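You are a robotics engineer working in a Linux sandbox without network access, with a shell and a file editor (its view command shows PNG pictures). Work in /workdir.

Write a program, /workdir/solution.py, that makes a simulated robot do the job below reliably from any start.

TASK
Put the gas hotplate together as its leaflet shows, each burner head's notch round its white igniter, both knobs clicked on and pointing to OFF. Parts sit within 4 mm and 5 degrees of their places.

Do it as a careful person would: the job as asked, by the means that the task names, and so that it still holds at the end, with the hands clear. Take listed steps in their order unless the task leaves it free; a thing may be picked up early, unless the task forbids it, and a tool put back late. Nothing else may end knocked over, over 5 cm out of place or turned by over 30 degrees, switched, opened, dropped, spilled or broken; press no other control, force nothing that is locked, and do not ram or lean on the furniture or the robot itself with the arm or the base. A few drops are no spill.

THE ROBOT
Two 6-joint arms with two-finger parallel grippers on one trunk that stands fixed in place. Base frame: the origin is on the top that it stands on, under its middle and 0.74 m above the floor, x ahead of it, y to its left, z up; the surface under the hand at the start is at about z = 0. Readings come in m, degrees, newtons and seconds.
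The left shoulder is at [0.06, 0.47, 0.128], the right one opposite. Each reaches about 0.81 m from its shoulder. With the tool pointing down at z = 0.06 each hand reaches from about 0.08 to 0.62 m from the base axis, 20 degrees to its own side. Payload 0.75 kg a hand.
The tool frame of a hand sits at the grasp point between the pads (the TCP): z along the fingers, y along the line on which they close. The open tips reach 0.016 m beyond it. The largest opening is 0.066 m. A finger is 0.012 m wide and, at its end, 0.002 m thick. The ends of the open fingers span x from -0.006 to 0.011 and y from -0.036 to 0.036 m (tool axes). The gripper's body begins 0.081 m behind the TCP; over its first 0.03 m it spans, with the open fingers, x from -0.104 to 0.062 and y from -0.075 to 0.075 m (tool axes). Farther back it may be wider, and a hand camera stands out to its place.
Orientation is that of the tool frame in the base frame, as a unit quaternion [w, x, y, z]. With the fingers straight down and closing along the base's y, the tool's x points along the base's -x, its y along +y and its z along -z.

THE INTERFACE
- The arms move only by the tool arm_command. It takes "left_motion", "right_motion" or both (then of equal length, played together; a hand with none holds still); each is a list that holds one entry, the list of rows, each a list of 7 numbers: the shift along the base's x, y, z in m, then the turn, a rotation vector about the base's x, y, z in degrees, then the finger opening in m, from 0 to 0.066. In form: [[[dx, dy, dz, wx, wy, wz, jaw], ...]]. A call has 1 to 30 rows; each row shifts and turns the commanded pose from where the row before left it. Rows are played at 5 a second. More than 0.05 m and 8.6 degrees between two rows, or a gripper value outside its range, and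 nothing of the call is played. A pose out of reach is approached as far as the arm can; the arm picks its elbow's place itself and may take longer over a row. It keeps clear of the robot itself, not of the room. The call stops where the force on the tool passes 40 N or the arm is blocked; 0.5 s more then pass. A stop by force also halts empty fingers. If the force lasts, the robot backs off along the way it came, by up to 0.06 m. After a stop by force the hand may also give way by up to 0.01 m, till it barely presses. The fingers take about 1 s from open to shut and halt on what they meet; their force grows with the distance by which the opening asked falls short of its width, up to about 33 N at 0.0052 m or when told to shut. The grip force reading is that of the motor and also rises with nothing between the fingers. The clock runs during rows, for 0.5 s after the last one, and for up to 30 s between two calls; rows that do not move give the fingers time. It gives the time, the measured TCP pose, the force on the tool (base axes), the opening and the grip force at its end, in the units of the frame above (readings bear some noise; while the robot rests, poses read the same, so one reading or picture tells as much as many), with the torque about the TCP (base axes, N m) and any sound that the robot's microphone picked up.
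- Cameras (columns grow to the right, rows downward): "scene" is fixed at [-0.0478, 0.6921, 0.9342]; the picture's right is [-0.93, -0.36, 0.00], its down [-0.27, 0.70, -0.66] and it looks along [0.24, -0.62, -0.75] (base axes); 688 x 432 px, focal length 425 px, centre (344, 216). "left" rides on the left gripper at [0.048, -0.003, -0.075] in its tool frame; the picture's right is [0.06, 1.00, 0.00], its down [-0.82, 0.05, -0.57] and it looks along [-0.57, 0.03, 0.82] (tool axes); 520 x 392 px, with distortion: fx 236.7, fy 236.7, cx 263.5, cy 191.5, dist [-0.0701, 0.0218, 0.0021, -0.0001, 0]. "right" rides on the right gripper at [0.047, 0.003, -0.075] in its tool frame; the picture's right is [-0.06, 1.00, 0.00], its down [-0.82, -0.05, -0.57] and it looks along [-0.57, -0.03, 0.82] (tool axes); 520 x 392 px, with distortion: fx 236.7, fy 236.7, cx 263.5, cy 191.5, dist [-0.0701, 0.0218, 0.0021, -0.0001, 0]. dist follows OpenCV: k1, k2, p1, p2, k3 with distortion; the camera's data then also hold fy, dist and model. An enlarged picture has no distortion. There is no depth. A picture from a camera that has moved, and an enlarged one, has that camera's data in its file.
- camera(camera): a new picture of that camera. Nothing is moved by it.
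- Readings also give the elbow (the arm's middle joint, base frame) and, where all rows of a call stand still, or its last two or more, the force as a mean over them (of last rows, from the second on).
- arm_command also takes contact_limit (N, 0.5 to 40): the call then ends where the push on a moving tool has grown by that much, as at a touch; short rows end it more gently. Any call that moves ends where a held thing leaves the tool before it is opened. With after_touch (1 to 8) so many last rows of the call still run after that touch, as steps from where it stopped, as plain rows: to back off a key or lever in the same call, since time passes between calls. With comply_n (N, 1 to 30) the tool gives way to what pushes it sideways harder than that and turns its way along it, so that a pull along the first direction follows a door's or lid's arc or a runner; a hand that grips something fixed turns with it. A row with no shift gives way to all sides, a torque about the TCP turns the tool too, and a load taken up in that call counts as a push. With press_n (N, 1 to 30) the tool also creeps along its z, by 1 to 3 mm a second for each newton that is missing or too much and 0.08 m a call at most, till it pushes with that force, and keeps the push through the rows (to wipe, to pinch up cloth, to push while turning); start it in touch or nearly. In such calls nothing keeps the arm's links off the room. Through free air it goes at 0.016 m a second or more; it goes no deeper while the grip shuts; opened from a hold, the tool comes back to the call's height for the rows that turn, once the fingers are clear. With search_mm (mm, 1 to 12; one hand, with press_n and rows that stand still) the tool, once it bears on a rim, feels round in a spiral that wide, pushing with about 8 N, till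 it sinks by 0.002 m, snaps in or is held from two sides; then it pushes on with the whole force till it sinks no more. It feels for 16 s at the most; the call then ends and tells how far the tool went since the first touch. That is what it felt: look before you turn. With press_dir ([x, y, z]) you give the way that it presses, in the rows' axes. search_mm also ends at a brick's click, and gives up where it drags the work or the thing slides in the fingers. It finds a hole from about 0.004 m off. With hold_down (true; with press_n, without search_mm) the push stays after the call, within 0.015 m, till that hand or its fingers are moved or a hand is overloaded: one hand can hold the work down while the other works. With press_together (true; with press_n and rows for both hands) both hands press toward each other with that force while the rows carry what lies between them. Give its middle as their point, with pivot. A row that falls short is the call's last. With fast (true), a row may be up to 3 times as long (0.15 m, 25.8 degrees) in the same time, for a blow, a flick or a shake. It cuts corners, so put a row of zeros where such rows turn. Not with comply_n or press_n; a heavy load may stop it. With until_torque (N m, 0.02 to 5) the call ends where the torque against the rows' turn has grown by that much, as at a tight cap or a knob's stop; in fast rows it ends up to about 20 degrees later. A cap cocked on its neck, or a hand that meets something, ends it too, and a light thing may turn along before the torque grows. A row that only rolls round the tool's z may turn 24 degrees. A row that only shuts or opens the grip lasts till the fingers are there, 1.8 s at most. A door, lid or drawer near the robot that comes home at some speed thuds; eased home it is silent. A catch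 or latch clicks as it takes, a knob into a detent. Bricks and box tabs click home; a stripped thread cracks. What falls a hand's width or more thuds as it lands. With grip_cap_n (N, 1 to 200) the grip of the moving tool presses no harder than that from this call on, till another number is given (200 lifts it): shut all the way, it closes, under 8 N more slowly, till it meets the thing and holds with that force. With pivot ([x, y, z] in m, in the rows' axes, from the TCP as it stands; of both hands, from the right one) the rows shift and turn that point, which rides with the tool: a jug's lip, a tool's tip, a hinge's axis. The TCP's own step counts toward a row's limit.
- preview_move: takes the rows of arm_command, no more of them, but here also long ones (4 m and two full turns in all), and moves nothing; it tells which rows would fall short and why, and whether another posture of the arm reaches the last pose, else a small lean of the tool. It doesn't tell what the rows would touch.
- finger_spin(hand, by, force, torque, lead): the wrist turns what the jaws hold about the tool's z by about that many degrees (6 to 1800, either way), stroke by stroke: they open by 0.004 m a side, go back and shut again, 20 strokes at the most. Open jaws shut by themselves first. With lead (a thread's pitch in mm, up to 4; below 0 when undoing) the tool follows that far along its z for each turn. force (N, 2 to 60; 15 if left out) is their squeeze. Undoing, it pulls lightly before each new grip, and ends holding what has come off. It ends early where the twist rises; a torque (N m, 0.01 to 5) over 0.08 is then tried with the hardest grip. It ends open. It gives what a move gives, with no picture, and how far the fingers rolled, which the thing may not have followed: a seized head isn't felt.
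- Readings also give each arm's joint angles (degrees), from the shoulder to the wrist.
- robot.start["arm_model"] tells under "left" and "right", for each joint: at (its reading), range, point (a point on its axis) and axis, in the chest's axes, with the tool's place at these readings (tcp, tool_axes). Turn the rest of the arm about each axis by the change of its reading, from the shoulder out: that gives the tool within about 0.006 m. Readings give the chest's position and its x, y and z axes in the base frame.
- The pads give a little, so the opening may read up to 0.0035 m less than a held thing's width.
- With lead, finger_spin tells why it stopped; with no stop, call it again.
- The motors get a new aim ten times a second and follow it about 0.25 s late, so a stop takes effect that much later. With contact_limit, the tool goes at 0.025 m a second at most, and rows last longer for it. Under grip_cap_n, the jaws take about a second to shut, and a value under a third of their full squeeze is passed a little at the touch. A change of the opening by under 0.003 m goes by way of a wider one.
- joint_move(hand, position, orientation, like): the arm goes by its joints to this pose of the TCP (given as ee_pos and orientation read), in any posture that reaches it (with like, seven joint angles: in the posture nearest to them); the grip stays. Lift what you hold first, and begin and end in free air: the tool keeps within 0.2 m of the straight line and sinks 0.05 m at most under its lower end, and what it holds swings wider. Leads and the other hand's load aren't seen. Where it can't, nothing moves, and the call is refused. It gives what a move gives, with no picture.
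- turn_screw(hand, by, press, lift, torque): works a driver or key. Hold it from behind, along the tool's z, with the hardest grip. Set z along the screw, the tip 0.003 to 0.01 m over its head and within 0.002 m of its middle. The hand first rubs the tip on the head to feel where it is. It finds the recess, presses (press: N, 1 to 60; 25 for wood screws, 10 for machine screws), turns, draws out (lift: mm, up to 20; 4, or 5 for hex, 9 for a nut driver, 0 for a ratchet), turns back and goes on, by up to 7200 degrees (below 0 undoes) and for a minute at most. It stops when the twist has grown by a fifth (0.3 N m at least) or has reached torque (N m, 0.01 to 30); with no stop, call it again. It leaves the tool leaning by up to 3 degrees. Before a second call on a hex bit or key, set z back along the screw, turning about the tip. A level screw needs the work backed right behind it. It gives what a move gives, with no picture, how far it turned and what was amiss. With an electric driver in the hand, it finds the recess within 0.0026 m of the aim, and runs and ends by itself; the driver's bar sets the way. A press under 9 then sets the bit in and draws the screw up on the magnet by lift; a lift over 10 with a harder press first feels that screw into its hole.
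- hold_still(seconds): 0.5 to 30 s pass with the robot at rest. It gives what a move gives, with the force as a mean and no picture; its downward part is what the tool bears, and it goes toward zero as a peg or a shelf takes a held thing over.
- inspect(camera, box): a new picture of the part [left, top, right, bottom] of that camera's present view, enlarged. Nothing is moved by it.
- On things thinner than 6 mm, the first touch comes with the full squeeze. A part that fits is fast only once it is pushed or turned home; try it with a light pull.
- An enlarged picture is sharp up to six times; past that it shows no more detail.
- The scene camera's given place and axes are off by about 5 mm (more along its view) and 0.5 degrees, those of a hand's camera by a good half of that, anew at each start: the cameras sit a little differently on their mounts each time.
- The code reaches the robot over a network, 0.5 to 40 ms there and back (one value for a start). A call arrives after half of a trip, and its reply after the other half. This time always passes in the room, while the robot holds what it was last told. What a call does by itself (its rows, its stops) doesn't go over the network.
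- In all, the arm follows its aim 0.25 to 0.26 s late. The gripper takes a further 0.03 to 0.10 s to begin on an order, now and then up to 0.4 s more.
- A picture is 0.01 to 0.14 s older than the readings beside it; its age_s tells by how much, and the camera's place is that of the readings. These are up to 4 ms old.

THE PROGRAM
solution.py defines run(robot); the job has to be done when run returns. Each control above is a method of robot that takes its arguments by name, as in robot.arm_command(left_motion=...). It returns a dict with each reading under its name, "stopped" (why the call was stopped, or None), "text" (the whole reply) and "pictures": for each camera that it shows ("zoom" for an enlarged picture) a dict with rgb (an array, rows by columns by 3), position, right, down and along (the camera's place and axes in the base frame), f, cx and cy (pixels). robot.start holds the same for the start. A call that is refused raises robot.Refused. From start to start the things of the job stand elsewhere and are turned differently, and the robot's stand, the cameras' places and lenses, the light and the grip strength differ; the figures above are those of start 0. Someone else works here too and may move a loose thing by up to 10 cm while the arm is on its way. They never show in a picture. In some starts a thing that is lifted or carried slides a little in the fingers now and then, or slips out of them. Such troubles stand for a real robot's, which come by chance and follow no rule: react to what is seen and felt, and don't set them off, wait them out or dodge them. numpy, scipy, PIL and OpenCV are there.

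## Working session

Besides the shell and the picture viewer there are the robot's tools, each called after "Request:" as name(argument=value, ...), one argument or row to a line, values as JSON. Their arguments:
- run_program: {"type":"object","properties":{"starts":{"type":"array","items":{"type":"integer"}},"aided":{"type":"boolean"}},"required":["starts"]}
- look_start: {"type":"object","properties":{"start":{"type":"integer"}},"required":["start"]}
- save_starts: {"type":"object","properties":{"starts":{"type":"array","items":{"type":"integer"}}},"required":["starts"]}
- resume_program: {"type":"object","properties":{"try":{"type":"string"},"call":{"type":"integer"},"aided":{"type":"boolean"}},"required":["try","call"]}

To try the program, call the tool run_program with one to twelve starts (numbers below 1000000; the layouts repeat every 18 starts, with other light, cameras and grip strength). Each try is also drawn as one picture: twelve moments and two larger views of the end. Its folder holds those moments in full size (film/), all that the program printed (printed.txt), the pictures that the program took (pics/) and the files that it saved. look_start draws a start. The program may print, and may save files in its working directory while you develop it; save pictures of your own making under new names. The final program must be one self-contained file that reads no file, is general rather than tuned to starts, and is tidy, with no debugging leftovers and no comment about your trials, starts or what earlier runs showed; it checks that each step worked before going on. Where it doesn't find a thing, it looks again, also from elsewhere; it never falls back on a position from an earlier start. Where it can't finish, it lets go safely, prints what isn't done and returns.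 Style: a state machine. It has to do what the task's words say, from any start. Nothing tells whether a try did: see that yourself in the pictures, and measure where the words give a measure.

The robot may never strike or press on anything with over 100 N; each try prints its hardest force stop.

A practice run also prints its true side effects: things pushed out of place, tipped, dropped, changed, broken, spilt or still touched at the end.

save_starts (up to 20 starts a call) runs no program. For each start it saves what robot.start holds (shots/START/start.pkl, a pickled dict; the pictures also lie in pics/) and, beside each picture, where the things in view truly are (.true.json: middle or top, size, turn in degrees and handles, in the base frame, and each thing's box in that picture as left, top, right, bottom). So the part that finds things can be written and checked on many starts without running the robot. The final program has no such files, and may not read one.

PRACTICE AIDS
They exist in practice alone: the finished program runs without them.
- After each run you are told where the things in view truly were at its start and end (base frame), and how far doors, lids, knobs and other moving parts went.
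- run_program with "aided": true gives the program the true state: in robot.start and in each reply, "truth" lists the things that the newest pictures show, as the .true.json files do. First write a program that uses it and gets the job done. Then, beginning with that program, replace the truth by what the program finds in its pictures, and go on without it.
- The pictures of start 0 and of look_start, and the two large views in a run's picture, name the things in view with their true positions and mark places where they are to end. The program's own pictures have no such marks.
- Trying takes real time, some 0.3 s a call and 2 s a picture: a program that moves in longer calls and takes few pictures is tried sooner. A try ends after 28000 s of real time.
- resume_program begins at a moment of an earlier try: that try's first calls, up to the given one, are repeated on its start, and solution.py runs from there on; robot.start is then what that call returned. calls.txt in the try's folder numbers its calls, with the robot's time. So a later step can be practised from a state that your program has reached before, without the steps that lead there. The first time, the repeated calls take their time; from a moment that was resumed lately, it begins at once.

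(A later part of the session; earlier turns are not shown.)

```bash
cd /workdir; cat src/a_geom.py src/b_shape.py src/c_things.py
```

```text
"""Puts the gas hotplate together: drip pans, burner heads, caps, grates, knobs.

Things are found by fitting edge models to the cameras' pictures. The arms are
calibrated on the hotplate; each part is then measured in the hand, lined up by
sight and lowered by feel. A part that lies on the wrong side is passed on by
way of the worktop between the arms. The state machine is at the end.
"""
from dataclasses import dataclass
from enum import Enum, auto

import cv2
import numpy as np
from scipy.optimize import least_squares
from scipy.spatial.transform import Rotation

inv = np.linalg.inv
norm = np.linalg.norm


# --------------------------------------------------------------------------
# Poses: 4 x 4 matrices, lengths in mm, angles in degrees
# --------------------------------------------------------------------------

def turn(x=0.0, y=0.0, z=0.0):
    """Rotation matrix of a rotation vector."""
    return Rotation.from_rotvec([x, y, z], degrees=True).as_matrix()


def turn_of(rot):
    """Rotation vector of a rotation matrix."""
    return Rotation.from_matrix(rot).as_rotvec(degrees=True)


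def pose(at=(0, 0, 0), rot=None):
    out = np.eye(4)
    out[:3, 3] = at
    if rot is not None:
        out[:3, :3] = rot
    return out


def apply(frame, points):
    return np.asarray(points, float) @ frame[:3, :3].T + frame[:3, 3]


def moved(frame, step):
    """The frame shifted by step[:3] and turned about its origin by step[3:]."""
    return pose(frame[:3, 3] + step[:3], turn(*step[3:]) @ frame[:3, :3])


def between(start, end):
    """The step that moves start to end."""
    return np.r_[end[:3, 3] - start[:3, 3], turn_of(end[:3, :3] @ start[:3, :3].T)]


def raised(frame, height):
    return pose((0, 0, height)) @ frame


def wrap(angle, period=360.0):
    return (angle + period / 2) % period - period / 2


def heading(vector):
    return np.degrees(np.arctan2(vector[1], vector[0]))


def yaw_of(frame):
    return heading(frame[:2, 0])


def tilt_of(frame):
    return np.degrees(np.arccos(np.clip(frame[2, 2], -1, 1)))


def levelled(frame):
    return pose(frame[:3, 3], turn(z=yaw_of(frame)))


def unit(vectors):
    return vectors / (norm(vectors, axis=-1, keepdims=True) + 1e-12)


# --------------------------------------------------------------------------
# Shapes: the edges to look for and the solid that hides some of them
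# --------------------------------------------------------------------------

def line(start, end, count, fillet=0.0):
    """Edge samples, one a row: place, direction and radius of its rounding."""
    start, end = np.array(start, float), np.array(end, float)
    along = (np.arange(count)[:, None] + 0.5) / count
    return np.c_[start + along * (end - start), np.tile(unit(end - start), (count, 1)),
                 np.full(count, fillet)]


def circle(radius, z, count, at=(0, 0), fillet=0.0, gap=0.0):
    """Edge samples of a level circle that leaves out gap degrees either side of x."""
    angle = np.radians(gap + (360 - 2 * gap) * (np.arange(count) + 0.5) / count)
    cos, sin, one = np.cos(angle), np.sin(angle), np.ones(count)
    return np.c_[at[0] + radius * cos, at[1] + radius * sin, z * one,
                 -sin, cos, 0 * one, fillet * one]


def polygon(corners, z, spacing, fillet=0.0):
    corners = np.c_[np.array(corners, float), np.full(len(corners), z)]
    return np.vstack([line(a, b, max(1, int(norm(b - a) / spacing)), fillet)
                      for a, b in zip(corners, np.roll(corners, -1, axis=0))])


def rectangle(x0, x1, y0, y1, z, spacing, fillet=0.0):
    return polygon([(x0, y0), (x1, y0), (x1, y1), (x0, y1)], z, spacing, fillet)


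def column(radius, z0, z1, count, at=(0, 0)):
    """The two flanks of an upright cylinder."""
    return line((*at, z0), (*at, z1), count, radius)


def fourfold(edges):
    turns = [turn(z=90 * k).T for k in range(4)]
    return np.vstack([np.c_[edges[:, :3] @ rot, edges[:, 3:6] @ rot, edges[:, 6]]
                      for rot in turns])


def slab(*spans, fillet=0.0):
    """Signed distance to a rounded box, each span being (coordinate, low, high)."""
    out = [np.maximum(low - value, value - high) + fillet for value, low, high in spans]
    deepest = np.maximum.reduce(out)
    if not fillet:
        return deepest
    return np.sqrt(sum(np.maximum(o, 0) ** 2 for o in out)) + np.minimum(deepest, 0) - fillet


def block(xs, ys, zs):
    return np.array([(x, y, z) for x in xs for y in ys for z in zs], float)


def drum(radius, z0, z1, at=(0, 0)):
    return np.vstack([circle(radius, z, 24, at)[:, :3] for z in (z0, z1)])


def ring(section):
    """Convex pieces of a ring whose section is given as (radius, z) corners."""
    corners = np.array([(radius, 0, z) for radius, z in section], float)
    return [np.vstack([corners @ turn(z=angle + step) for step in (0, 10, 20)])
            for angle in range(0, 360, 20)]


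class Shape:
    """Edges, solid (signed distance of x, y, z) and convex pieces of one kind of thing."""

    RAY = np.r_[0, 0.5, np.arange(1, 12), np.arange(12, 46, 1.5)].astype(np.float32)

    def __init__(self, edges, solid, hulls):
        edges = np.vstack(edges)
        far_side = edges[edges[:, 6] > 0] * [1, 1, 1, 1, 1, 1, -1]
        self.edges = np.vstack([edges, far_side])
        self.solid = solid
        self.hulls = hulls

    def contour(self, eye):
        """Every edge sample, the rounded ones put where they are seen from the eye."""
        points, tangents = self.edges[:, :3], self.edges[:, 3:6]
        return points + self.edges[:, 6:] * unit(np.cross(tangents, eye - points)), tangents

    def shows(self, points, eye):
        start = points.T.astype(np.float32)[:, :, None]
        way = unit(eye - points).T.astype(np.float32)[:, :, None]
        return self.solid(*(start + way * self.RAY)).min(axis=1) > -0.15


# --------------------------------------------------------------------------
# The things. A part's frame is in the middle of its underside, with x toward
# its notch or pointer. The hotplate's is on its top between the burners, with
# x toward the igniters and OFF.
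# --------------------------------------------------------------------------

PLATE_HEIGHT = 64.0
BURNER_Y = 88.0
STEM_X = -108.0
IGNITER_X = 25.0
FOOT_SPAN = 63.0
FINGERTIP = np.array([3.3, 0.0, 16.0])
TOOL_DOWN = np.diag([-1.0, 1.0, -1.0])


def plate_shape():
    def solid(x, y, z):
        y = np.abs(y)
        well, stem = np.hypot(x, y - BURNER_Y), np.hypot(x - STEM_X, y - BURNER_Y)
        body = slab((x, -141, 81), (y, -181, 181), (z, -PLATE_HEIGHT, 0))
        return np.minimum.reduce([
            np.maximum(body, -slab((well, -50, 46.2), (z, -13.2, 50))),
            slab((well, -14, 14), (z, -30, -2.3)),
            slab((well, -9, 8.6), (z, -30, 11), fillet=2),
            slab((np.hypot(x - IGNITER_X, y - BURNER_Y), -2, 2), (z, -30, 14)),
            slab((stem, -9, 8.7), (z, -9, 2.1)),
            slab((stem, -3, 2.8), (z, -9, 13), fillet=1)])

    lettering = np.vstack([
        rectangle(-4.6, 5.0, 24.8, 26.6, 0, 2), rectangle(-4.6, 5.0, 28.6, 30.4, 0, 2),
        rectangle(-4.6, 5.0, 35.0, 36.8, 0, 2), rectangle(-3.7, 4.1, -25.9, -24.5, 0, 2),
        rectangle(-3.7, -2.4, -30.0, -24.5, 0, 2), circle(4.0, 0, 12, (0.15, -35.05)),
        circle(2.7, 0, 8, (0.15, -35.05)), circle(3.65, 0, 12, (25.7, 6.4)),
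        circle(2.5, 0, 8, (25.7, 6.4)), rectangle(22.1, 29.4, 0.3, 1.6, 0, 2),
        rectangle(22.1, 29.4, -6.1, -4.8, 0, 2), rectangle(28.2, 29.4, -3.6, 1.6, 0, 2),
        rectangle(28.2, 29.4, -10.0, -4.8, 0, 2)])
    edges = [rectangle(-141.2, 81.1, -181.2, 181.2, 0, 5)]
    for y in (BURNER_Y, -BURNER_Y):
        well, stem, igniter = (0, y), (STEM_X, y), (IGNITER_X, y)
        edges += [circle(4.15, 0, 16, (a, y + b))
                  for a in (FOOT_SPAN, -FOOT_SPAN) for b in (FOOT_SPAN, -FOOT_SPAN)]
        edges += [circle(46.2, 0, 40, well), circle(14.05, -2.3, 28, well),
                  column(14.05, -13, -2.3, 4, well), column(8.65, -2.3, 9, 4, well),
                  circle(6.65, 8.8, 20, well, fillet=2), circle(5.75, 11.3, 14, well),
                  column(2.2, -13, 13, 10, igniter), circle(8.7, 2.1, 28, stem),
                  column(2.8, 2.1, 12, 6, stem), circle(1.8, 12, 12, stem, fillet=1),
                  lettering + [*stem, 0, 0, 0, 0, 0]]
    return Shape(edges, solid, [block((-141, 81), (-181, 181), (-PLATE_HEIGHT, 0))])


def leaflet_shape():
    """The leaning board; its frame is on the table in the middle of its front edge."""
    depth, half, height = 149.5, 210.0, 265.0
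    slope = np.hypot(depth, height)

    def solid(x, y, z):
        return np.maximum(slab((x, 0, 193), (y, -half, half), (z, -height, height)),
                          (z * depth - x * height) / slope)

    corners = np.array([(0, -half, 3), (0, half, 3), (depth, half, height), (depth, -half, height)])
    edges = [line(a, b, 40) for a, b in zip(corners, np.roll(corners, -1, axis=0))]
    return Shape(edges, solid, [np.vstack([corners, block((193,), (-half, half), (0,))])])


def pan_shape():
    def solid(x, y, z):
        r = np.hypot(x, y)
        return np.minimum.reduce([
            slab((r, 55.4, 58), (z, 11, 20)), slab((r, 43.4, 58), (z, 11, 13)),
            slab((r - 0.4 * z, 38.2, 40.6), (z, 0, 13)), slab((r, 31.9, 40.6), (z, 0, 2))])

    edges = [circle(58, 20, 90), circle(55.4, 20, 90), circle(58, 11, 60), circle(43.4, 13, 60),
             circle(39, 2, 40), circle(31.9, 2, 60)]
    return Shape(edges, solid, ring([(32, 0), (32, 2), (41, 0), (58, 11), (58, 20), (55, 20)]))


def notch_edges(z):
    cos, sin = np.cos(np.radians(9.3)), np.sin(np.radians(9.3))
    return np.vstack([line((20 * cos, 20 * s, z), (30 * cos, 30 * s, z), 14) for s in (sin, -sin)])


def head_shape():
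    def solid(x, y, z):
        r = np.hypot(x, y)
        notch = np.minimum(x * np.tan(np.radians(9.3)) - np.abs(y), r - 19.6)
        return np.minimum.reduce([
            np.maximum(slab((r, 9.55, 30), (z, 0, 8.8)), notch),
            slab((r, 15.5, 19.6), (z, 0, 20)), slab((r, 9.55, 19.6), (z, 0, 13))])

    edges = [circle(30, 8.8, 80, gap=10), circle(30, 0, 30, gap=10), circle(19.6, 20, 60),
             circle(15.5, 20, 60), circle(9.55, 13, 40), circle(9.55, 1, 40),
             notch_edges(8.8), notch_edges(0)]
    return Shape(edges, solid, [drum(30, 0, 9), drum(20, 9, 20)])


def cap_shape():
    def solid(x, y, z):
        r = np.hypot(x, y)
        return np.minimum.reduce([
            slab((r, -22, 22), (z, 5, 13.5), fillet=1.2), slab((r, -22, 22), (z, 5, 10)),
            slab((r, -14, 14), (z, 0, 15))])

    edges = [circle(20.8, 12.3, 110, fillet=1.2), circle(22, 5, 90), column(22, 5, 12, 3)]
    return Shape(edges, solid, [drum(22, 5, 14), drum(14, 0, 15)])


def grate_shape():
    def solid(x, y, z):
        out, aside = np.maximum(np.abs(x), np.abs(y)), np.minimum(np.abs(x), np.abs(y))
        foot = np.hypot(out - FOOT_SPAN, aside - FOOT_SPAN)
        prong = np.maximum(slab((out, 27, 65), (aside, -3, 2.9), (z, 0, 42)), 42.7 - 0.21 * out - z)
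        return np.minimum.reduce([
            slab((out, 59.8, 66.3), (z, 20, 30)), prong,
            slab((foot, -7, 6.5), (z, 8, 22)), slab((foot, -3, 3), (z, 0, 20))])

    foot = (FOOT_SPAN, FOOT_SPAN)
    side = [line((x, -55, z), (x, 55, z), 22) for x in (59.8, 66.3) for z in (20, 30)]
    side += [line((27, y, 42), (58, y, 42), 10) for y in (2.9, -2.9)]
    side += [line((27, y, 37), (58, y, 30.5), 8) for y in (2.9, -2.9)]
    side += [line((27, -2.5, z), (27, 2.5, z), 3) for z in (37, 42)]
    side += [column(6.5, 8, 20, 4, foot), circle(6.5, 8, 16, foot), column(3, 0, 8, 3, foot)]
    hulls = [block((59, 67), (-67, 67), (20, 30)), block((27, 66), (-3, 3), (30, 42)),
             drum(6.5, 0, 24, foot)]
    return Shape([fourfold(np.vstack(side))], solid,
                 [hull @ turn(z=90 * k) for hull in hulls for k in range(4)])


def pointer_edges():
    return polygon([(16.3, 0), (0.9, 3.55), (0.9, -3.55)], 27.6, 1.0)


def knob_shape():
    def solid(x, y, z):
        return np.minimum(slab((np.hypot(x, y), -19, 19), (z, 0, 12.7)),
                          slab((x, -17.9, 17.9), (y, -5.33, 5.33), (z, 5, 26.7), fillet=2))

    edges = [circle(19, 0, 80), circle(19, 12.7, 80), column(19, 0, 12.7, 6),
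             rectangle(-15.9, 15.9, -3.33, 3.33, 24.7, 1.7, fillet=2), pointer_edges()]
    edges += [column(2, 13.5, 24.5, 5, (x, y)) for x in (15.9, -15.9) for y in (3.33, -3.33)]
    return Shape(edges, solid, [drum(19, 0, 12.7), block((-18, 18), (-5.3, 5.3), (12, 27))])


def finger_shape(gap):
    """The fingers as their own camera sees them, in the tool's frame."""
    edges, hulls = [], []
    for side in (1, -1):
        def place(points):
            return (np.array(points, float) + (0, gap / 2, 0)) * (1, side, 1)

        outline = place([(-12.4, 2.9, -14), (-1.6, -0.15, 15.75), (8.2, -0.05, 16),
                         (8.2, 1.5, 16), (13.9, 15.5, -14)])
        edges += [line(a, b, n) for a, b, n in zip(outline, outline[1:], (24, 12, 2, 24))]
        hulls += [np.vstack([outline, place([(-28, 6, -55), (-28, 34, -55), (21.7, 34.6, -55),
                                             (21.7, 6, -55)])]),
                  place(block((0, 21), (8, 35), (-33, -75)))]
    return Shape(edges, lambda x, y, z: np.ones_like(x), hulls)


def hand_points(gap):
    """Points on the outside of the fingers, the gripper's body and the camera."""
    sections = np.array([(-55, -28, 22, 6, 40), (-32, -20, 22, 5, 38), (-14, -13, 14, 3, 16),
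                         (1, -7, 11, 1, 9), (16, -2, 8, 0, 2)])
    points = []
    for z in (16, 11, 6, 0, -7, -14, -23, -32, -43, -55):
        x0, x1, y0, y1 = (np.interp(z, sections[:, 0], values) for values in sections.T[1:])
        across = gap / 2 + np.array([y0, (y0 + y1) / 2, y1])
        points.append(block((x0, (x0 + x1) / 2, x1), np.r_[across, -across], (z,)))
    points.append(block(np.linspace(-104, 62, 6), np.linspace(-75, 75, 6), (-81, -120)))
    points.append(block((40, 70), (-25, 0, 25), (-62,)))
    return np.vstack(points)


def stand_solid(x, y, z):
    """The robot's own mast and the feet of its arms, in the base frame."""
    mast, foot = np.hypot(x, y), np.hypot(x - 60, np.abs(y) - 470)
    return np.minimum.reduce([
        slab((mast, -49, 49), (z, -50, 48), fillet=1), slab((mast, -37, 37), (z, 0, 115), fillet=5),
        np.hypot(x + 0.35 * np.maximum(z - 100, 0), y) - 22,
        slab((foot, -100, 100), (z, -50, 22)), slab((foot, -68, 68), (z, -50, 170))])


def foot_clearance(tool, gap):
    """How far the fingers' bounding boxes, which the robot keeps off its arms' feet, stay clear."""
    across = gap / 2 + np.array([0, 20, 40])
    x, y, z = apply(tool, block((-28, 22), np.r_[across, -across], (16, -20, -55))).T
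    foot = np.hypot(x - 60, np.abs(y) - 470)
    return np.min([slab((foot, -99, 99), (z, -50, 24)), slab((foot, -88, 88), (z, -50, 100))])


def joined(shape, others):
    """One shape made of a shape and others, these given as (shape, pose in its frame)."""
    def solid(x, y, z):
        distance = shape.solid(x, y, z)
        for other, frame in others:
            rows = inv(frame)[:3].astype(np.float32)
            distance = np.minimum(distance, other.solid(*[a * x + b * y + c * z + d
                                                          for a, b, c, d in rows]))
        return distance

    edges = [shape.edges] + [
        np.c_[apply(frame, other.edges[:, :3]), other.edges[:, 3:6] @ frame[:3, :3].T,
              other.edges[:, 6]] for other, frame in others]
    return Shape([e[e[:, 6] >= 0] for e in edges], solid, shape.hulls)


@dataclass(eq=False)
class Hold:
    """A way to hold a part: the fingertips' place on it and the hand's heading."""
    at: tuple
    yaw: float
    width: float
    opening: float
    step: int            # it repeats at every so many degrees round the part
    cant: float = 0.0    # by which the inner fingertip is raised
    cost: float = 0.0    # over 0 for a makeshift

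    def tool(self, angle, lean):
        """The tool in the part's frame, taken round the part and leant about its closing line."""
        rot = turn(x=-self.cant) @ turn(z=self.yaw) @ turn(y=lean) @ TOOL_DOWN
        at = np.array(self.at) + (0, 0, 4 * abs(np.sin(np.radians(lean))))
        return pose(rot=turn(z=angle)) @ pose(at - rot @ FINGERTIP, rot)


@dataclass(eq=False)
class Kind:
    name: str
    shape: Shape
    plan: list             # level edges that stand out from afar
    radius: float
    height: float
    period: float          # turn after which it looks the same; 0 if it is round
    seat: tuple            # x and z of its place on the hotplate
    entry: float           # z at which it first meets what it goes on
    guided: float          # z from which that guides it
    play: float            # how far off it may be on going in
    holds: list
    marks: object = None   # edges that tell which way it points


PLATE = plate_shape()
PLATE_PLAN = [rectangle(-141, 81, -181, 181, 0, 6), circle(46, 0, 70, (0, BURNER_Y)),
              circle(46, 0, 70, (0, -BURNER_Y))]
LEAFLET = leaflet_shape()
PAN = Kind("drip pan", pan_shape(), [circle(58, 19, 90), circle(43.4, 12, 50), circle(32, 2, 50)],
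           radius=58, height=20, period=0, seat=(0, -11), entry=15, guided=-7, play=1.2,
           holds=[Hold((0, 56.7, 14.3), yaw, 2.5, 16, step=15) for yaw in (0, 180)])
HEAD = Kind("burner head", head_shape(),
            [circle(30, 8, 80), circle(19.5, 19, 30), circle(15.5, 19, 30), circle(9.5, 12, 24)],
            radius=30, height=20, period=360, seat=(0, -2.3), entry=15, guided=7.5, play=0.6,
            holds=[Hold((0, 0, 10.8), 180, 39, 54, step=15)], marks=notch_edges(8.8))
CAP = Kind("burner cap", cap_shape(), [circle(22.2, 11, 80)],
           radius=22, height=15, period=0, seat=(0, 12.8), entry=18, guided=16.5, play=0.6,
           holds=[Hold((0, 0, 4), 0, 44, 60, step=15)])
GRATE = Kind("grate", grate_shape(),
             [fourfold(line((x, -56, 26), (x, 56, 26), 30)) for x in (59, 67)]
             + [fourfold(line((28, y, 39), (56, y, 39), 10)) for y in (3, -3)],
             radius=96, height=42, period=90, seat=(0, -7.5), entry=0, guided=-1.5, play=0.6,
             holds=[Hold((0, 46.7, 28.3), yaw, 39, 52, step=90, cant=5) for yaw in (0, 180)]
             + [Hold((60.5, 60.5, 15), yaw, 18.5, 32, step=90, cost=8) for yaw in (-45, 135)])
KNOB = Kind("knob", knob_shape(), [circle(19.3, 8, 60)],
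            radius=19, height=27, period=360, seat=(STEM_X, 1.5), entry=13, guided=11, play=0.5,
            holds=[Hold((0, 0, 14.2), 0, 10.5, 26, step=180),
                   Hold((0, 0, 3.5), 0, 38, 50, step=15, cost=3)], marks=pointer_edges())
LEAFLET_ORDER = (PAN, HEAD, CAP, GRATE, KNOB)
```

```bash
cd /workdir; cat src/d_view.py src/e_chain.py src/f_arm.py
```

```text
# --------------------------------------------------------------------------
# Pictures, and fitting shapes to them
# --------------------------------------------------------------------------

def camera_frame(picture):
    axes = np.array([picture["right"], picture["down"], picture["along"]], float).T
    return pose(1000 * np.array(picture["position"]), turn(*turn_of(axes)))


def toned(rgb):
    """Colours on a scale that gives dark things as much contrast as bright ones."""
    return 100 * np.log(rgb.astype(np.float32) + 30)


def edge_field(tone, blur=1.0, faint=1.0):
    """Sharp edges as doubled-angle direction vectors of length up to one."""
    detail = cv2.GaussianBlur(tone, (0, 0), blur) - 0.8 * cv2.GaussianBlur(tone, (0, 0), 3 * blur)
    gx = cv2.Sobel(detail, cv2.CV_32F, 1, 0, scale=1 / 8)
    gy = cv2.Sobel(detail, cv2.CV_32F, 0, 1, scale=1 / 8)
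    xx, yy, xy = (cv2.transform(product, np.full((1, 3), 1 / 3))
                  for product in (gx * gx, gy * gy, gx * gy))
    strongest = cv2.dilate(xx + yy, np.ones((3, 3), np.uint8))
    scale = np.sqrt((xx + yy) * strongest) + faint ** 2
    return np.dstack([(xx - yy) / scale, 2 * xy / scale])


def match(field, pixels, normals):
    """For each shift (as a place in the field), how well the edges at pixels + shift agree."""
    pixels = np.round(pixels).astype(int)
    low = np.minimum(pixels.min(0), 0)
    high = np.maximum(pixels.max(0), 0)
    stencil = np.zeros((*(high - low + 1)[::-1], 2), np.float32)
    nx, ny = normals.T
    np.add.at(stencil, (pixels[:, 1] - low[1], pixels[:, 0] - low[0]),
              np.c_[nx * nx - ny * ny, 2 * nx * ny] / len(pixels))
    padded = cv2.copyMakeBorder(field, -low[1], high[1], -low[0], high[0], cv2.BORDER_CONSTANT)
    return cv2.matchTemplate(padded, stencil, cv2.TM_CCORR)


class View:
    """An undistorted picture, its camera's pose and a mask of what is in the way."""

    def __init__(self, picture, frame):
        self.rgb = np.ascontiguousarray(picture["rgb"], np.uint8)
        self.tone = toned(self.rgb)
        self.smooth = cv2.GaussianBlur(np.sqrt(self.rgb.astype(np.float32) + 20) * 20, (0, 0), 0.7)
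        self.f = float(picture["f"])
        self.centre = np.array([picture["cx"], picture["cy"]]) - 0.5
        self.size = np.array(self.rgb.shape[1::-1])
        self.frame = frame
        self.hidden = np.zeros(self.rgb.shape[:2], np.uint8)

    def local(self, points):
        return (np.asarray(points, float) - self.frame[:3, 3]) @ self.frame[:3, :3]

    def project(self, points):
        local = self.local(points)
        return self.centre + self.f * local[..., :2] / np.maximum(local[..., 2:], 1.0)

    def project_plane(self, plane, grid):
        """The pixels of a grid of (x, y) on a plane."""
        lens = np.array([[self.f, 0, self.centre[0]], [0, self.f, self.centre[1]], [0, 0, 1]])
        scaled = cv2.transform(grid, lens @ (inv(self.frame) @ plane)[:3, [0, 1, 3]])
        return scaled[..., :2] / np.maximum(scaled[..., 2:], 1.0)

    def scale_at(self, point):
        """Pixels per mm."""
        return self.f / max(self.local(point)[2], 30.0)

    def on_level(self, pixels, z):
        """Where the rays through the pixels meet the level z."""
        pixels = np.atleast_2d(pixels)
        rays = np.c_[(pixels - self.centre) / self.f, np.ones(len(pixels))] @ self.frame[:3, :3].T
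        return self.frame[:3, 3] + rays * (z - self.frame[2, 3]) / np.minimum(rays[:, 2:], -1e-3)

    def silhouette(self, hulls, frame):
        mask = np.zeros_like(self.hidden)
        for hull in hulls:
            points = apply(frame, hull)
            points = points[self.local(points)[:, 2] > 8]
            if len(points) > 2:
                pixels = np.round(self.project(points)).astype(np.int32)
                cv2.fillConvexPoly(mask, cv2.convexHull(pixels), 1)
        return mask

    def hide(self, hulls, frame, margin=2.0):
        """Masks what a thing covers, and margin mm round it."""
        clear = cv2.distanceTransform(1 - self.silhouette(hulls, frame), cv2.DIST_L2, 3)
        self.hidden[clear < 2 + margin * self.scale_at(frame[:3, 3])] = 1

    def free(self, pixels):
        """Which of the pixels are in the picture and not masked."""
        (cols, rows), (width, height) = np.moveaxis(pixels, -1, 0), self.size
        inside = (cols > 3) & (rows > 3) & (cols < width - 4) & (rows < height - 4)
        spot = tuple(np.where(inside, values + 0.5, 0).astype(int) for values in (rows, cols))
        return inside & (self.hidden[spot] == 0)

    def sample(self, image, pixels):
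        return cv2.remap(image, pixels.astype(np.float32), None, cv2.INTER_LINEAR,
                         borderMode=cv2.BORDER_REPLICATE)

    def outline(self, shape, frame):
        """The edge samples that can be seen: their numbers, places, pixels and normals."""
        eye = apply(inv(frame), self.frame[:3, 3])
        points, tangents = shape.contour(eye)
        pixels = self.project(apply(frame, points))
        index = np.flatnonzero(self.free(pixels))
        index = index[shape.shows(points[index], eye)]
        points, pixels = points[index], pixels[index]
        along = unit(self.project(apply(frame, points + 0.1 * tangents[index])) - pixels)
        return index, points, pixels, along[:, ::-1] * [1, -1]

    def edges_across(self, pixels, normals, reach):
        """Offsets along each normal at which an edge may lie, and how clear each is (0 to 1)."""
        steps = np.arange(-reach - 4, reach + 5)
        across = pixels[:, None] + steps[:, None] * normals[:, None]
        along = (normals[:, ::-1] * [1, -1])[:, None]
        strips = [self.sample(self.smooth, across + k * along) for k in (-1.5, 0, 1.5)]
        profile = sum(strips) / 3
        slope = norm(profile[:, 2:] - profile[:, :-2], axis=2) / 2
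        skew = norm(strips[2] - strips[0], axis=2)[:, 4:-4] / 3
        before, here, after = slope[:, 2:-4], slope[:, 3:-3], slope[:, 4:-2]
        rise = here - np.minimum(slope[:, :-6], slope[:, 6:])
        peak = (here >= before) & (here > after) & (skew < 0.5 * here + 0.5) & (rise > 0.4 * here)
        offset = steps[4:-4] + 0.5 * (after - before) / np.maximum(2 * here - before - after, 1e-3)
        clarity = np.clip((rise - 0.8) / 2.5, 0, 1) * peak * self.free(across[:, 4:-4])
        return np.where(peak, offset, 0), clarity

    def slide(self, shape, frame, reach):
        """The frame shifted across the view by up to reach mm to where the edges agree best."""
        _, points, pixels, normals = self.outline(shape, frame)
        if len(points) < 12:
            return frame, 0.0
        scale = self.scale_at(apply(frame, points.mean(0)))
        shrink = min(1.0, 1.2 / scale)
        size = tuple(np.round(self.size * shrink).astype(int))
        field = edge_field(cv2.resize(self.tone, size, interpolation=cv2.INTER_AREA))
        field[cv2.resize(self.hidden, size, interpolation=cv2.INTER_NEAREST) > 0] = 0
        middle = np.round(pixels.mean(0) * shrink)
        score = match(field, (pixels + 0.5) * shrink - 0.5 - middle, normals)
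        score = cv2.GaussianBlur(score, (0, 0), 0.8)
        rows, cols = np.indices(score.shape)
        score[np.hypot(cols - middle[0], rows - middle[1]) > reach * scale * shrink] = -1
        _, best, _, spot = cv2.minMaxLoc(score)
        shift = self.frame[:3, :2] @ (spot - middle) / (scale * shrink)
        return pose(shift) @ frame, best


class Fit:
    """The pose at which a shape lies on the edges in some views.

    guess and spread (standard deviations of its shift and turn) hold what the
    edges leave open; slack is how far (mm) an edge may be from its start.
    """

    def __init__(self, views, shape, guess, spread, slack=2.0, start=None):
        self.frame = guess if start is None else start
        self.support, self.count, self.info = 0.0, 0, np.zeros((6, 6))
        prior = np.diag(1 / np.square(np.array(spread, float)))
        for stage in (1.0, 0.6, 0.35, 0.2, 0.0, 0.0):
            found = [self._search(view, shape, slack * stage) for view in views]
            found = [edges for edges in found if edges]
            if not found:
                self.support, self.count = 0.0, 0
                return
            for _ in range(4):
                rows, miss, weight, hit = map(np.concatenate, zip(*map(self._equations, found)))
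                self.info = rows.T @ (rows * weight[:, None])
                pull = rows.T @ (weight * miss) - prior @ between(guess, self.frame)
                self.frame = moved(self.frame, np.linalg.solve(self.info + prior, pull))
            self.support, self.count = float(hit.mean()), len(hit)

    def _search(self, view, shape, slack):
        _, points, pixels, normals = view.outline(shape, self.frame)
        if len(points) < 12:
            return None
        scale = view.scale_at(apply(self.frame, points.mean(0)))
        width = max(slack * scale, 0.15 * scale, 0.8)
        offset, clarity = view.edges_across(pixels, normals, int(2.5 * width) + 2)
        return view, points, pixels, normals, offset, clarity, width

    def _equations(self, found):
        view, points, pixels, normals, offset, clarity, width = found
        places = apply(self.frame, points)
        now = view.project(places)
        apart = offset - np.sum((now - pixels) * normals, axis=1, keepdims=True)
        likely = clarity * np.exp(-0.5 * (apart / width) ** 2)
        total = likely.sum(1)
        inward = -np.sum(normals * (now - view.centre), axis=1) / view.f
        slope = np.c_[normals, inward] @ view.frame[:3, :3].T * view.f / view.local(places)[:, 2:]
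        rows = np.c_[slope, np.radians(np.cross(places - self.frame[:3, 3], slope))]
        miss = (likely * apart).sum(1) / (total + 1e-9)
        return rows, miss, total / (total + 0.15) / width ** 2, likely.max(1) > 0.25


# --------------------------------------------------------------------------
# The arms
# --------------------------------------------------------------------------

class Chain:
    """Kinematics of one arm, from the robot's own description of it."""

    def __init__(self, model, chest):
        self.used = [k for k, (low, high) in enumerate(model["range"]) if high > low]
        self.rest = np.array(model["at"])[self.used]
        self.limits = np.array(model["range"])[self.used]
        self.points = apply(chest, 1000 * np.array(model["point"])[self.used])
        self.axes = unit(np.array(model["axis"])[self.used] @ chest[:3, :3].T)
        axes = turn(*turn_of(np.array(model["tool_axes"]).T))
        self.tool = chest @ pose(1000 * np.array(model["tcp"]), axes)

    def forward(self, joints):
        """Tool pose, its change per degree of each joint, and the places of the joints."""
        turns = Rotation.from_rotvec(self.axes * (joints - self.rest)[:, None], degrees=True)
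        rot, at = np.eye(3), np.zeros(3)
        points, axes = np.zeros((2, 6, 3))
        for k, own in enumerate(turns.as_matrix()):
            points[k], axes[k] = rot @ self.points[k] + at, rot @ self.axes[k]
            rot = rot @ own
            at = points[k] - rot @ self.points[k]
        tool = pose(at, rot) @ self.tool
        return tool, np.c_[np.radians(np.cross(axes, tool[:3, 3] - points)), axes].T, points

    def solve(self, tool, joints):
        """Joint angles near the given ones that reach the pose, or None."""
        for _ in range(30):
            now, jacobian, _ = self.forward(joints)
            step = between(now, tool)
            if norm(step) < 0.01:
                return joints
            change = np.linalg.solve(jacobian.T @ jacobian + 1e-4 * np.eye(6), jacobian.T @ step)
            joints = joints + change * min(1, 20 / np.abs(change).max())
        return None

    def room(self, joints):
        """Degrees left to the nearest end of a joint's range."""
        if joints is None:
            return -180.0
        return min((joints - self.limits[:, 0]).min(), (self.limits[:, 1] - joints).min())


class Trouble(Exception):
    """A step has not worked."""


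class Stuck(Trouble):
    """Something holds the hand down."""


class Arm:
    """One arm with its camera. Poses given and taken are the true ones, not the read ones."""

    FRICTION = np.array([0.12, 1.0, 0.35, 0.1, 0.2, 0.12])   # degrees that each joint trails
    HEAVY = np.array([False, True, True, False, False, False])
    OPEN = 66.0

    def __init__(self, robot, side):
        self.robot, self.side = robot, side
        start = robot.start
        chest = pose(1000 * np.array(start["chest position"]),
                     turn(*turn_of(np.array(start["chest axes"]).T)))
        self.chain = Chain(start["arm_model"][side], chest)
        self.shoulder = self.chain.points[1]
        self.offsets = np.zeros(6)    # true less read joint angles
        self.fix = np.eye(4)          # what the offsets leave over at the place of work
        self.lag = np.zeros(6)        # commanded less read joint angles, apart from the sag
        self.grip = None              # pose of what is held, in the tool's frame
        self.unloaded = None          # upward force on the way down, while nothing bears the tool
        self.jaw = self.OPEN
        self.sounds = ""
        self._take(start)
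        self.lens = start["pictures"][side]
        self.given_mount = inv(self.chain.forward(self.joints)[0]) @ camera_frame(self.lens)
        self.mount = self.given_mount

    def _take(self, reply):
        def reading(name):
            return np.array(reply[f"{self.side}_{name}"], float)

        read = pose(1000 * reading("ee_pos"),
                    Rotation.from_quat(np.roll(reading("orientation"), -1)).as_matrix())
        self._take_pose(read, reading("joint angles")[self.chain.used])
        self.gap = 1000 * float(reading("finger_gap"))
        self.force = reading("mean force" if f"{self.side}_mean force" in reply else "force")

    def _take_pose(self, read, near):
        joints = self.chain.solve(read, near)
        self.joints = near if joints is None else joints

    @property
    def tool(self):
        return self.tool_at(self.joints)

    def tool_at(self, joints):
        return self.fix @ self.chain.forward(joints + self.offsets)[0]

    def hulls(self):
        """Boxes round the arm's links, for masking it in pictures."""
        tool, _, joints = self.chain.forward(self.joints)
        knots, cube = [joints[0], joints[2], joints[4], tool[:3, 3]], block(*[(-45, 45)] * 3)
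        return [np.vstack([a + cube, b + cube]) for a, b in zip(knots, knots[1:])]

    def outward(self, point):
        """Heading from the shoulder to a point."""
        return heading(np.asarray(point)[:2] - self.shoulder[:2])

    def drawn_in(self, tool, radius):
        """The pose brought to within a radius of the shoulder, and within reach."""
        out = (tool[:3, 3] - self.shoulder) * (1, 1, 0)
        for pull in max(norm(out) - radius, 0) + np.arange(0, 200, 8):
            nearer = pose(-pull * unit(out)) @ tool
            if self.room(nearer) > 2:
                return nearer
        return tool

    def posture(self, tool):
        """Read joint angles, with elbow and wrist up, for a true pose; None if there are none."""
        chain, tool = self.chain, inv(self.fix) @ tool
        swing = wrap(self.outward(tool[:3, 3]) - self.outward(chain.tool[:3, 3]))
        joints = chain.rest + [swing * chain.axes[0, 2], 0, 0, 0, 0, 0]
        now, jacobian, _ = chain.forward(joints)
        joints[5] += wrap(yaw_of(tool) - yaw_of(now)) * jacobian[5, 5]
        joints = chain.solve(tool, joints)
        return None if joints is None else wrap(joints - self.offsets)

    def room(self, tool):
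        """Degrees that the joints have left at a pose, a straight elbow counting as an end."""
        joints = self.posture(tool)
        return -180.0 if joints is None else min(self.chain.room(joints), (joints[2] - 28) / 2)

    def route(self, goals, speed=40.0):
        """Joint angles on the way through the poses, going round the shoulder."""
        path = [self.joints]
        for goal in goals:
            path += self._leg(path[-1], goal, speed)
        return path

    def move(self, *goals, speed=40.0):
        """Goes through the poses; a joint that turns back is led by its friction."""
        path = self.route(goals, speed)
        lag, aims = self.lag, [self.joints + self.lag]
        for before, after in zip(path, path[1:]):
            way = np.sign(after - before)
            missing = np.maximum(self.FRICTION - lag * way, 0)
            lead = way * missing * np.minimum(1, np.abs(after - before) / 0.15)
            lag = lag + lead
            if len(aims) == 1 and np.abs(lead).max() > 0.5:
                aims.append(before + lag)
            aims.append(after + lag)
        self._play(aims)
        wanted, short = path[-1] - path[0], path[-1] - self.joints
        followed = (short * np.sign(wanted) < 0.4 * np.abs(wanted)) & (np.abs(wanted) > 0.08)
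        self.lag = np.clip(np.where(followed, lag, self.lag), -self.FRICTION, self.FRICTION)

    def _leg(self, first, goal, speed):
        last = self.posture(goal)
        if self.chain.room(last) < 1.5:
            raise Trouble("a pose is out of reach")
        start, end = (self.chain.forward(joints)[0] for joints in (first, last))
        polar = np.array([[norm(p[:2] - self.shoulder[:2]), self.outward(p), p[2]]
                          for p in (start[:3, 3], end[:3, 3])])
        count = max(norm(end[:3, 3] - start[:3, 3]) / speed, np.abs(last - first).max() / 7)
        path = [first]
        for share in np.linspace(0, 1, int(1.5 * count) + 2)[1:-1]:
            share = share * share * (3 - 2 * share)
            radius, angle, z = polar[0] + share * (polar[1] - polar[0])
            at = np.r_[self.shoulder[:2], z] + turn(z=angle) @ (radius, 0, 0)
            blend = first + share * (last - first)
            joints = self.chain.solve(pose(at, self.chain.forward(blend)[0][:3, :3]), blend)
            path.append(joints if self.chain.room(joints) > 1.5 else blend)
        return path[1:] + [last]

    def _sag(self, joints):
        """Degrees by which the arm's weight bends each joint."""
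        tool, _, points = self.chain.forward(joints)
        wrist, tip = (norm(point[:2] - self.shoulder[:2]) for point in (points[4], tool[:3, 3]))
        return np.array([0, wrist / 420, 0.3, 0, (tip - wrist) / 230, 0])

    def _play(self, aims, rest=2):
        """Plays commanded joint angles, the first being the present ones, as rows."""
        tools = [self.chain.forward(aim - self._sag(aim))[0] for aim in aims]
        rows = []
        for before, after in zip(tools, tools[1:]):
            step = between(before, after)
            parts = int(max(norm(step[:3]) / 49, norm(step[3:]) / 8.4)) + 1
            rows += [np.r_[step[:3] / 1000, step[3:]] / parts] * parts
        rows = [[*map(float, row), self.jaw / 1000] for row in rows + [np.zeros(6)] * rest]
        for first in range(0, len(rows), 30):
            motion = {f"{self.side}_motion": [rows[first:first + 30]]}
            reply = self.robot.arm_command(**motion)
            self._take(reply)
            self.sounds += str(reply.get("heard", ""))
            stop = reply["stopped"] or next((key for key in reply if "out of reach" in key), None)
            if stop:
                self.lag = np.zeros(6)
                raise Trouble(stop)
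        self.lag = aims[-1] - self.joints

    def ease(self):
        """Takes the command back up till the tool bears only lightly."""
        for _ in range(10):
            if self.force[2] - self.unloaded > 3.5:
                lag, jacobian = self.lag, self.chain.forward(self.joints)[1]
                up = np.linalg.solve(jacobian, (0, 0, 1.2, 0, 0, 0))
                self._play([self.joints + lag, self.joints + lag + up])
                self.lag = lag

    def set_jaw(self, opening):
        self.jaw = float(np.clip(opening, 0, self.OPEN))
        self._play([self.joints + self.lag], rest=4)

    def _tip(self):
        """The point that counts, in the tool's frame: the held part's foot, else the fingertips."""
        return pose(FINGERTIP if self.grip is None else self.grip[:3, 3])

    def miss(self, goal):
        """The step from the tip to where it is when the tool is at a pose."""
        return between(self.tool @ self._tip(), goal @ self._tip())

    def nudge(self, goal, drop=0.0):
        """A small step toward a pose, taken sideways by the light joints and down by drop."""
        tool = self.tool
        jacobian = self.chain.forward(self.joints + self.offsets)[1]
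        rows = jacobian.copy()
        rows[:3] += np.cross(np.radians(jacobian[3:].T), tool[:3, :3] @ self._tip()[:3, 3]).T
        weights = np.array([1, 1, 0.05, 0.5, 0.5, 1])
        rows *= weights[:, None]
        effort = np.diag(np.where(self.HEAVY, 30, 0.2))
        sideways = np.linalg.solve(rows.T @ rows + effort ** 2,
                                   rows.T @ (weights * self.miss(goal) * [1, 1, 0, 1, 1, 1]))
        self.move(raised(moved(tool, 0.8 * jacobian @ sideways), -drop))

    def settle(self, goal, within, nudges=8):
        """Nudges the tool till it is over or under the pose."""
        for _ in range(nudges):
            miss = self.miss(goal)
            if norm(miss[:2]) < within and abs(miss[5]) < 0.6 * within:
                return
            self.nudge(goal)

    def approach(self, goal, within):
        """Comes down to a pose through free air, by ever shorter steps."""
        for _ in range(12):
            above = -self.miss(goal)[2]
            if above > 9:
                self.move(raised(goal, 0.3 * above + 2))
            elif above > 0.7:
                self.nudge(goal, min(above, 0.6 * above + 0.6))
            if self.force[2] > 14:
                self.unloaded = 0.0
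                self.ease()
                raise Trouble("something is in the way of the hand")
        self.settle(goal, within)
        self.unloaded = None

    def lower(self, goal, push, steer_to=np.inf):
        """Feels its way down toward a pose till something bears push newtons.

        The tool is steered while it is over steer_to mm above the pose, and is then left to
        whatever guides it.
        """
        if self.unloaded is None:
            self.unloaded = self.force[2]
        sinking = True
        for _ in range(120):
            above, borne = -self.miss(goal)[2], self.force[2] - self.unloaded
            if borne > push + 2 * sinking or above < 0.3:
                break
            drop = min(above, 1.8)
            if above > steer_to and borne < 2.5:
                self.nudge(goal, drop)
            else:
                self.move(raised(self.tool, -drop))
            sinking = above + self.miss(goal)[2] > 0.75 * drop
            if sinking and abs(self.force[2] - self.unloaded) < 3:
                self.unloaded += 0.4 * (self.force[2] - self.unloaded)
        self.ease()

    def rise(self, height, pull=15):
        """Goes straight up, at first by short steps that take up the friction without straying.

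        Gives up where the tool stays put under a pull of so many newtons.
        """
        start, done = self.tool, 0.0
        self.unloaded = None
        for _ in range(25):
            self.move(raised(start, min(1.7 * max(done, 0) + 2, height)))
            before, done = done, self.tool[2, 3] - start[2, 3]
            if done > height - 1.5:
                return
            if done - before < 0.7 and self.force[2] < -pull:
                break
        for _ in range(8):
            if self.force[2] < -4:
                self.move(raised(self.tool, -1))
        raise Stuck("the hand does not come up")

    def let_down(self):
        """Lowers what is held straight down till something bears it."""
        if self.grip is not None:
            self.lower(raised(self.tool, -apply(self.tool, FINGERTIP)[2]), push=4)

    def let_go(self):
        self.grip = None
        if self.jaw < self.gap + 3 < self.OPEN:
            self.set_jaw(self.gap + 14)

    def look(self, points=None, box=None):
        """A view enlarged on some points or a box of pixels, with the fingers masked."""
        if box is None:
            box = box_round(View(self.lens, self.tool @ self.mount), points)
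        picture = self.robot.inspect(camera=self.side, box=box)["pictures"]["zoom"]
        self._take_pose(camera_frame(picture) @ inv(self.given_mount), self.joints)
        view = View(picture, self.tool @ self.mount)
        view.hide(finger_shape(self.gap).hulls, self.tool, margin=1.0)
        return view


def box_round(view, points):
    """The box of pixels that holds what the view can show of the points."""
    low, high = np.zeros(2), view.size
    if points is not None:
        pixels = view.project(points)
        low = np.clip(pixels.min(0), 0, view.size - view.size / 6)
        high = np.clip(pixels.max(0), low + view.size / 6, view.size)
    return [int(value) for value in (*low, *high)]
```

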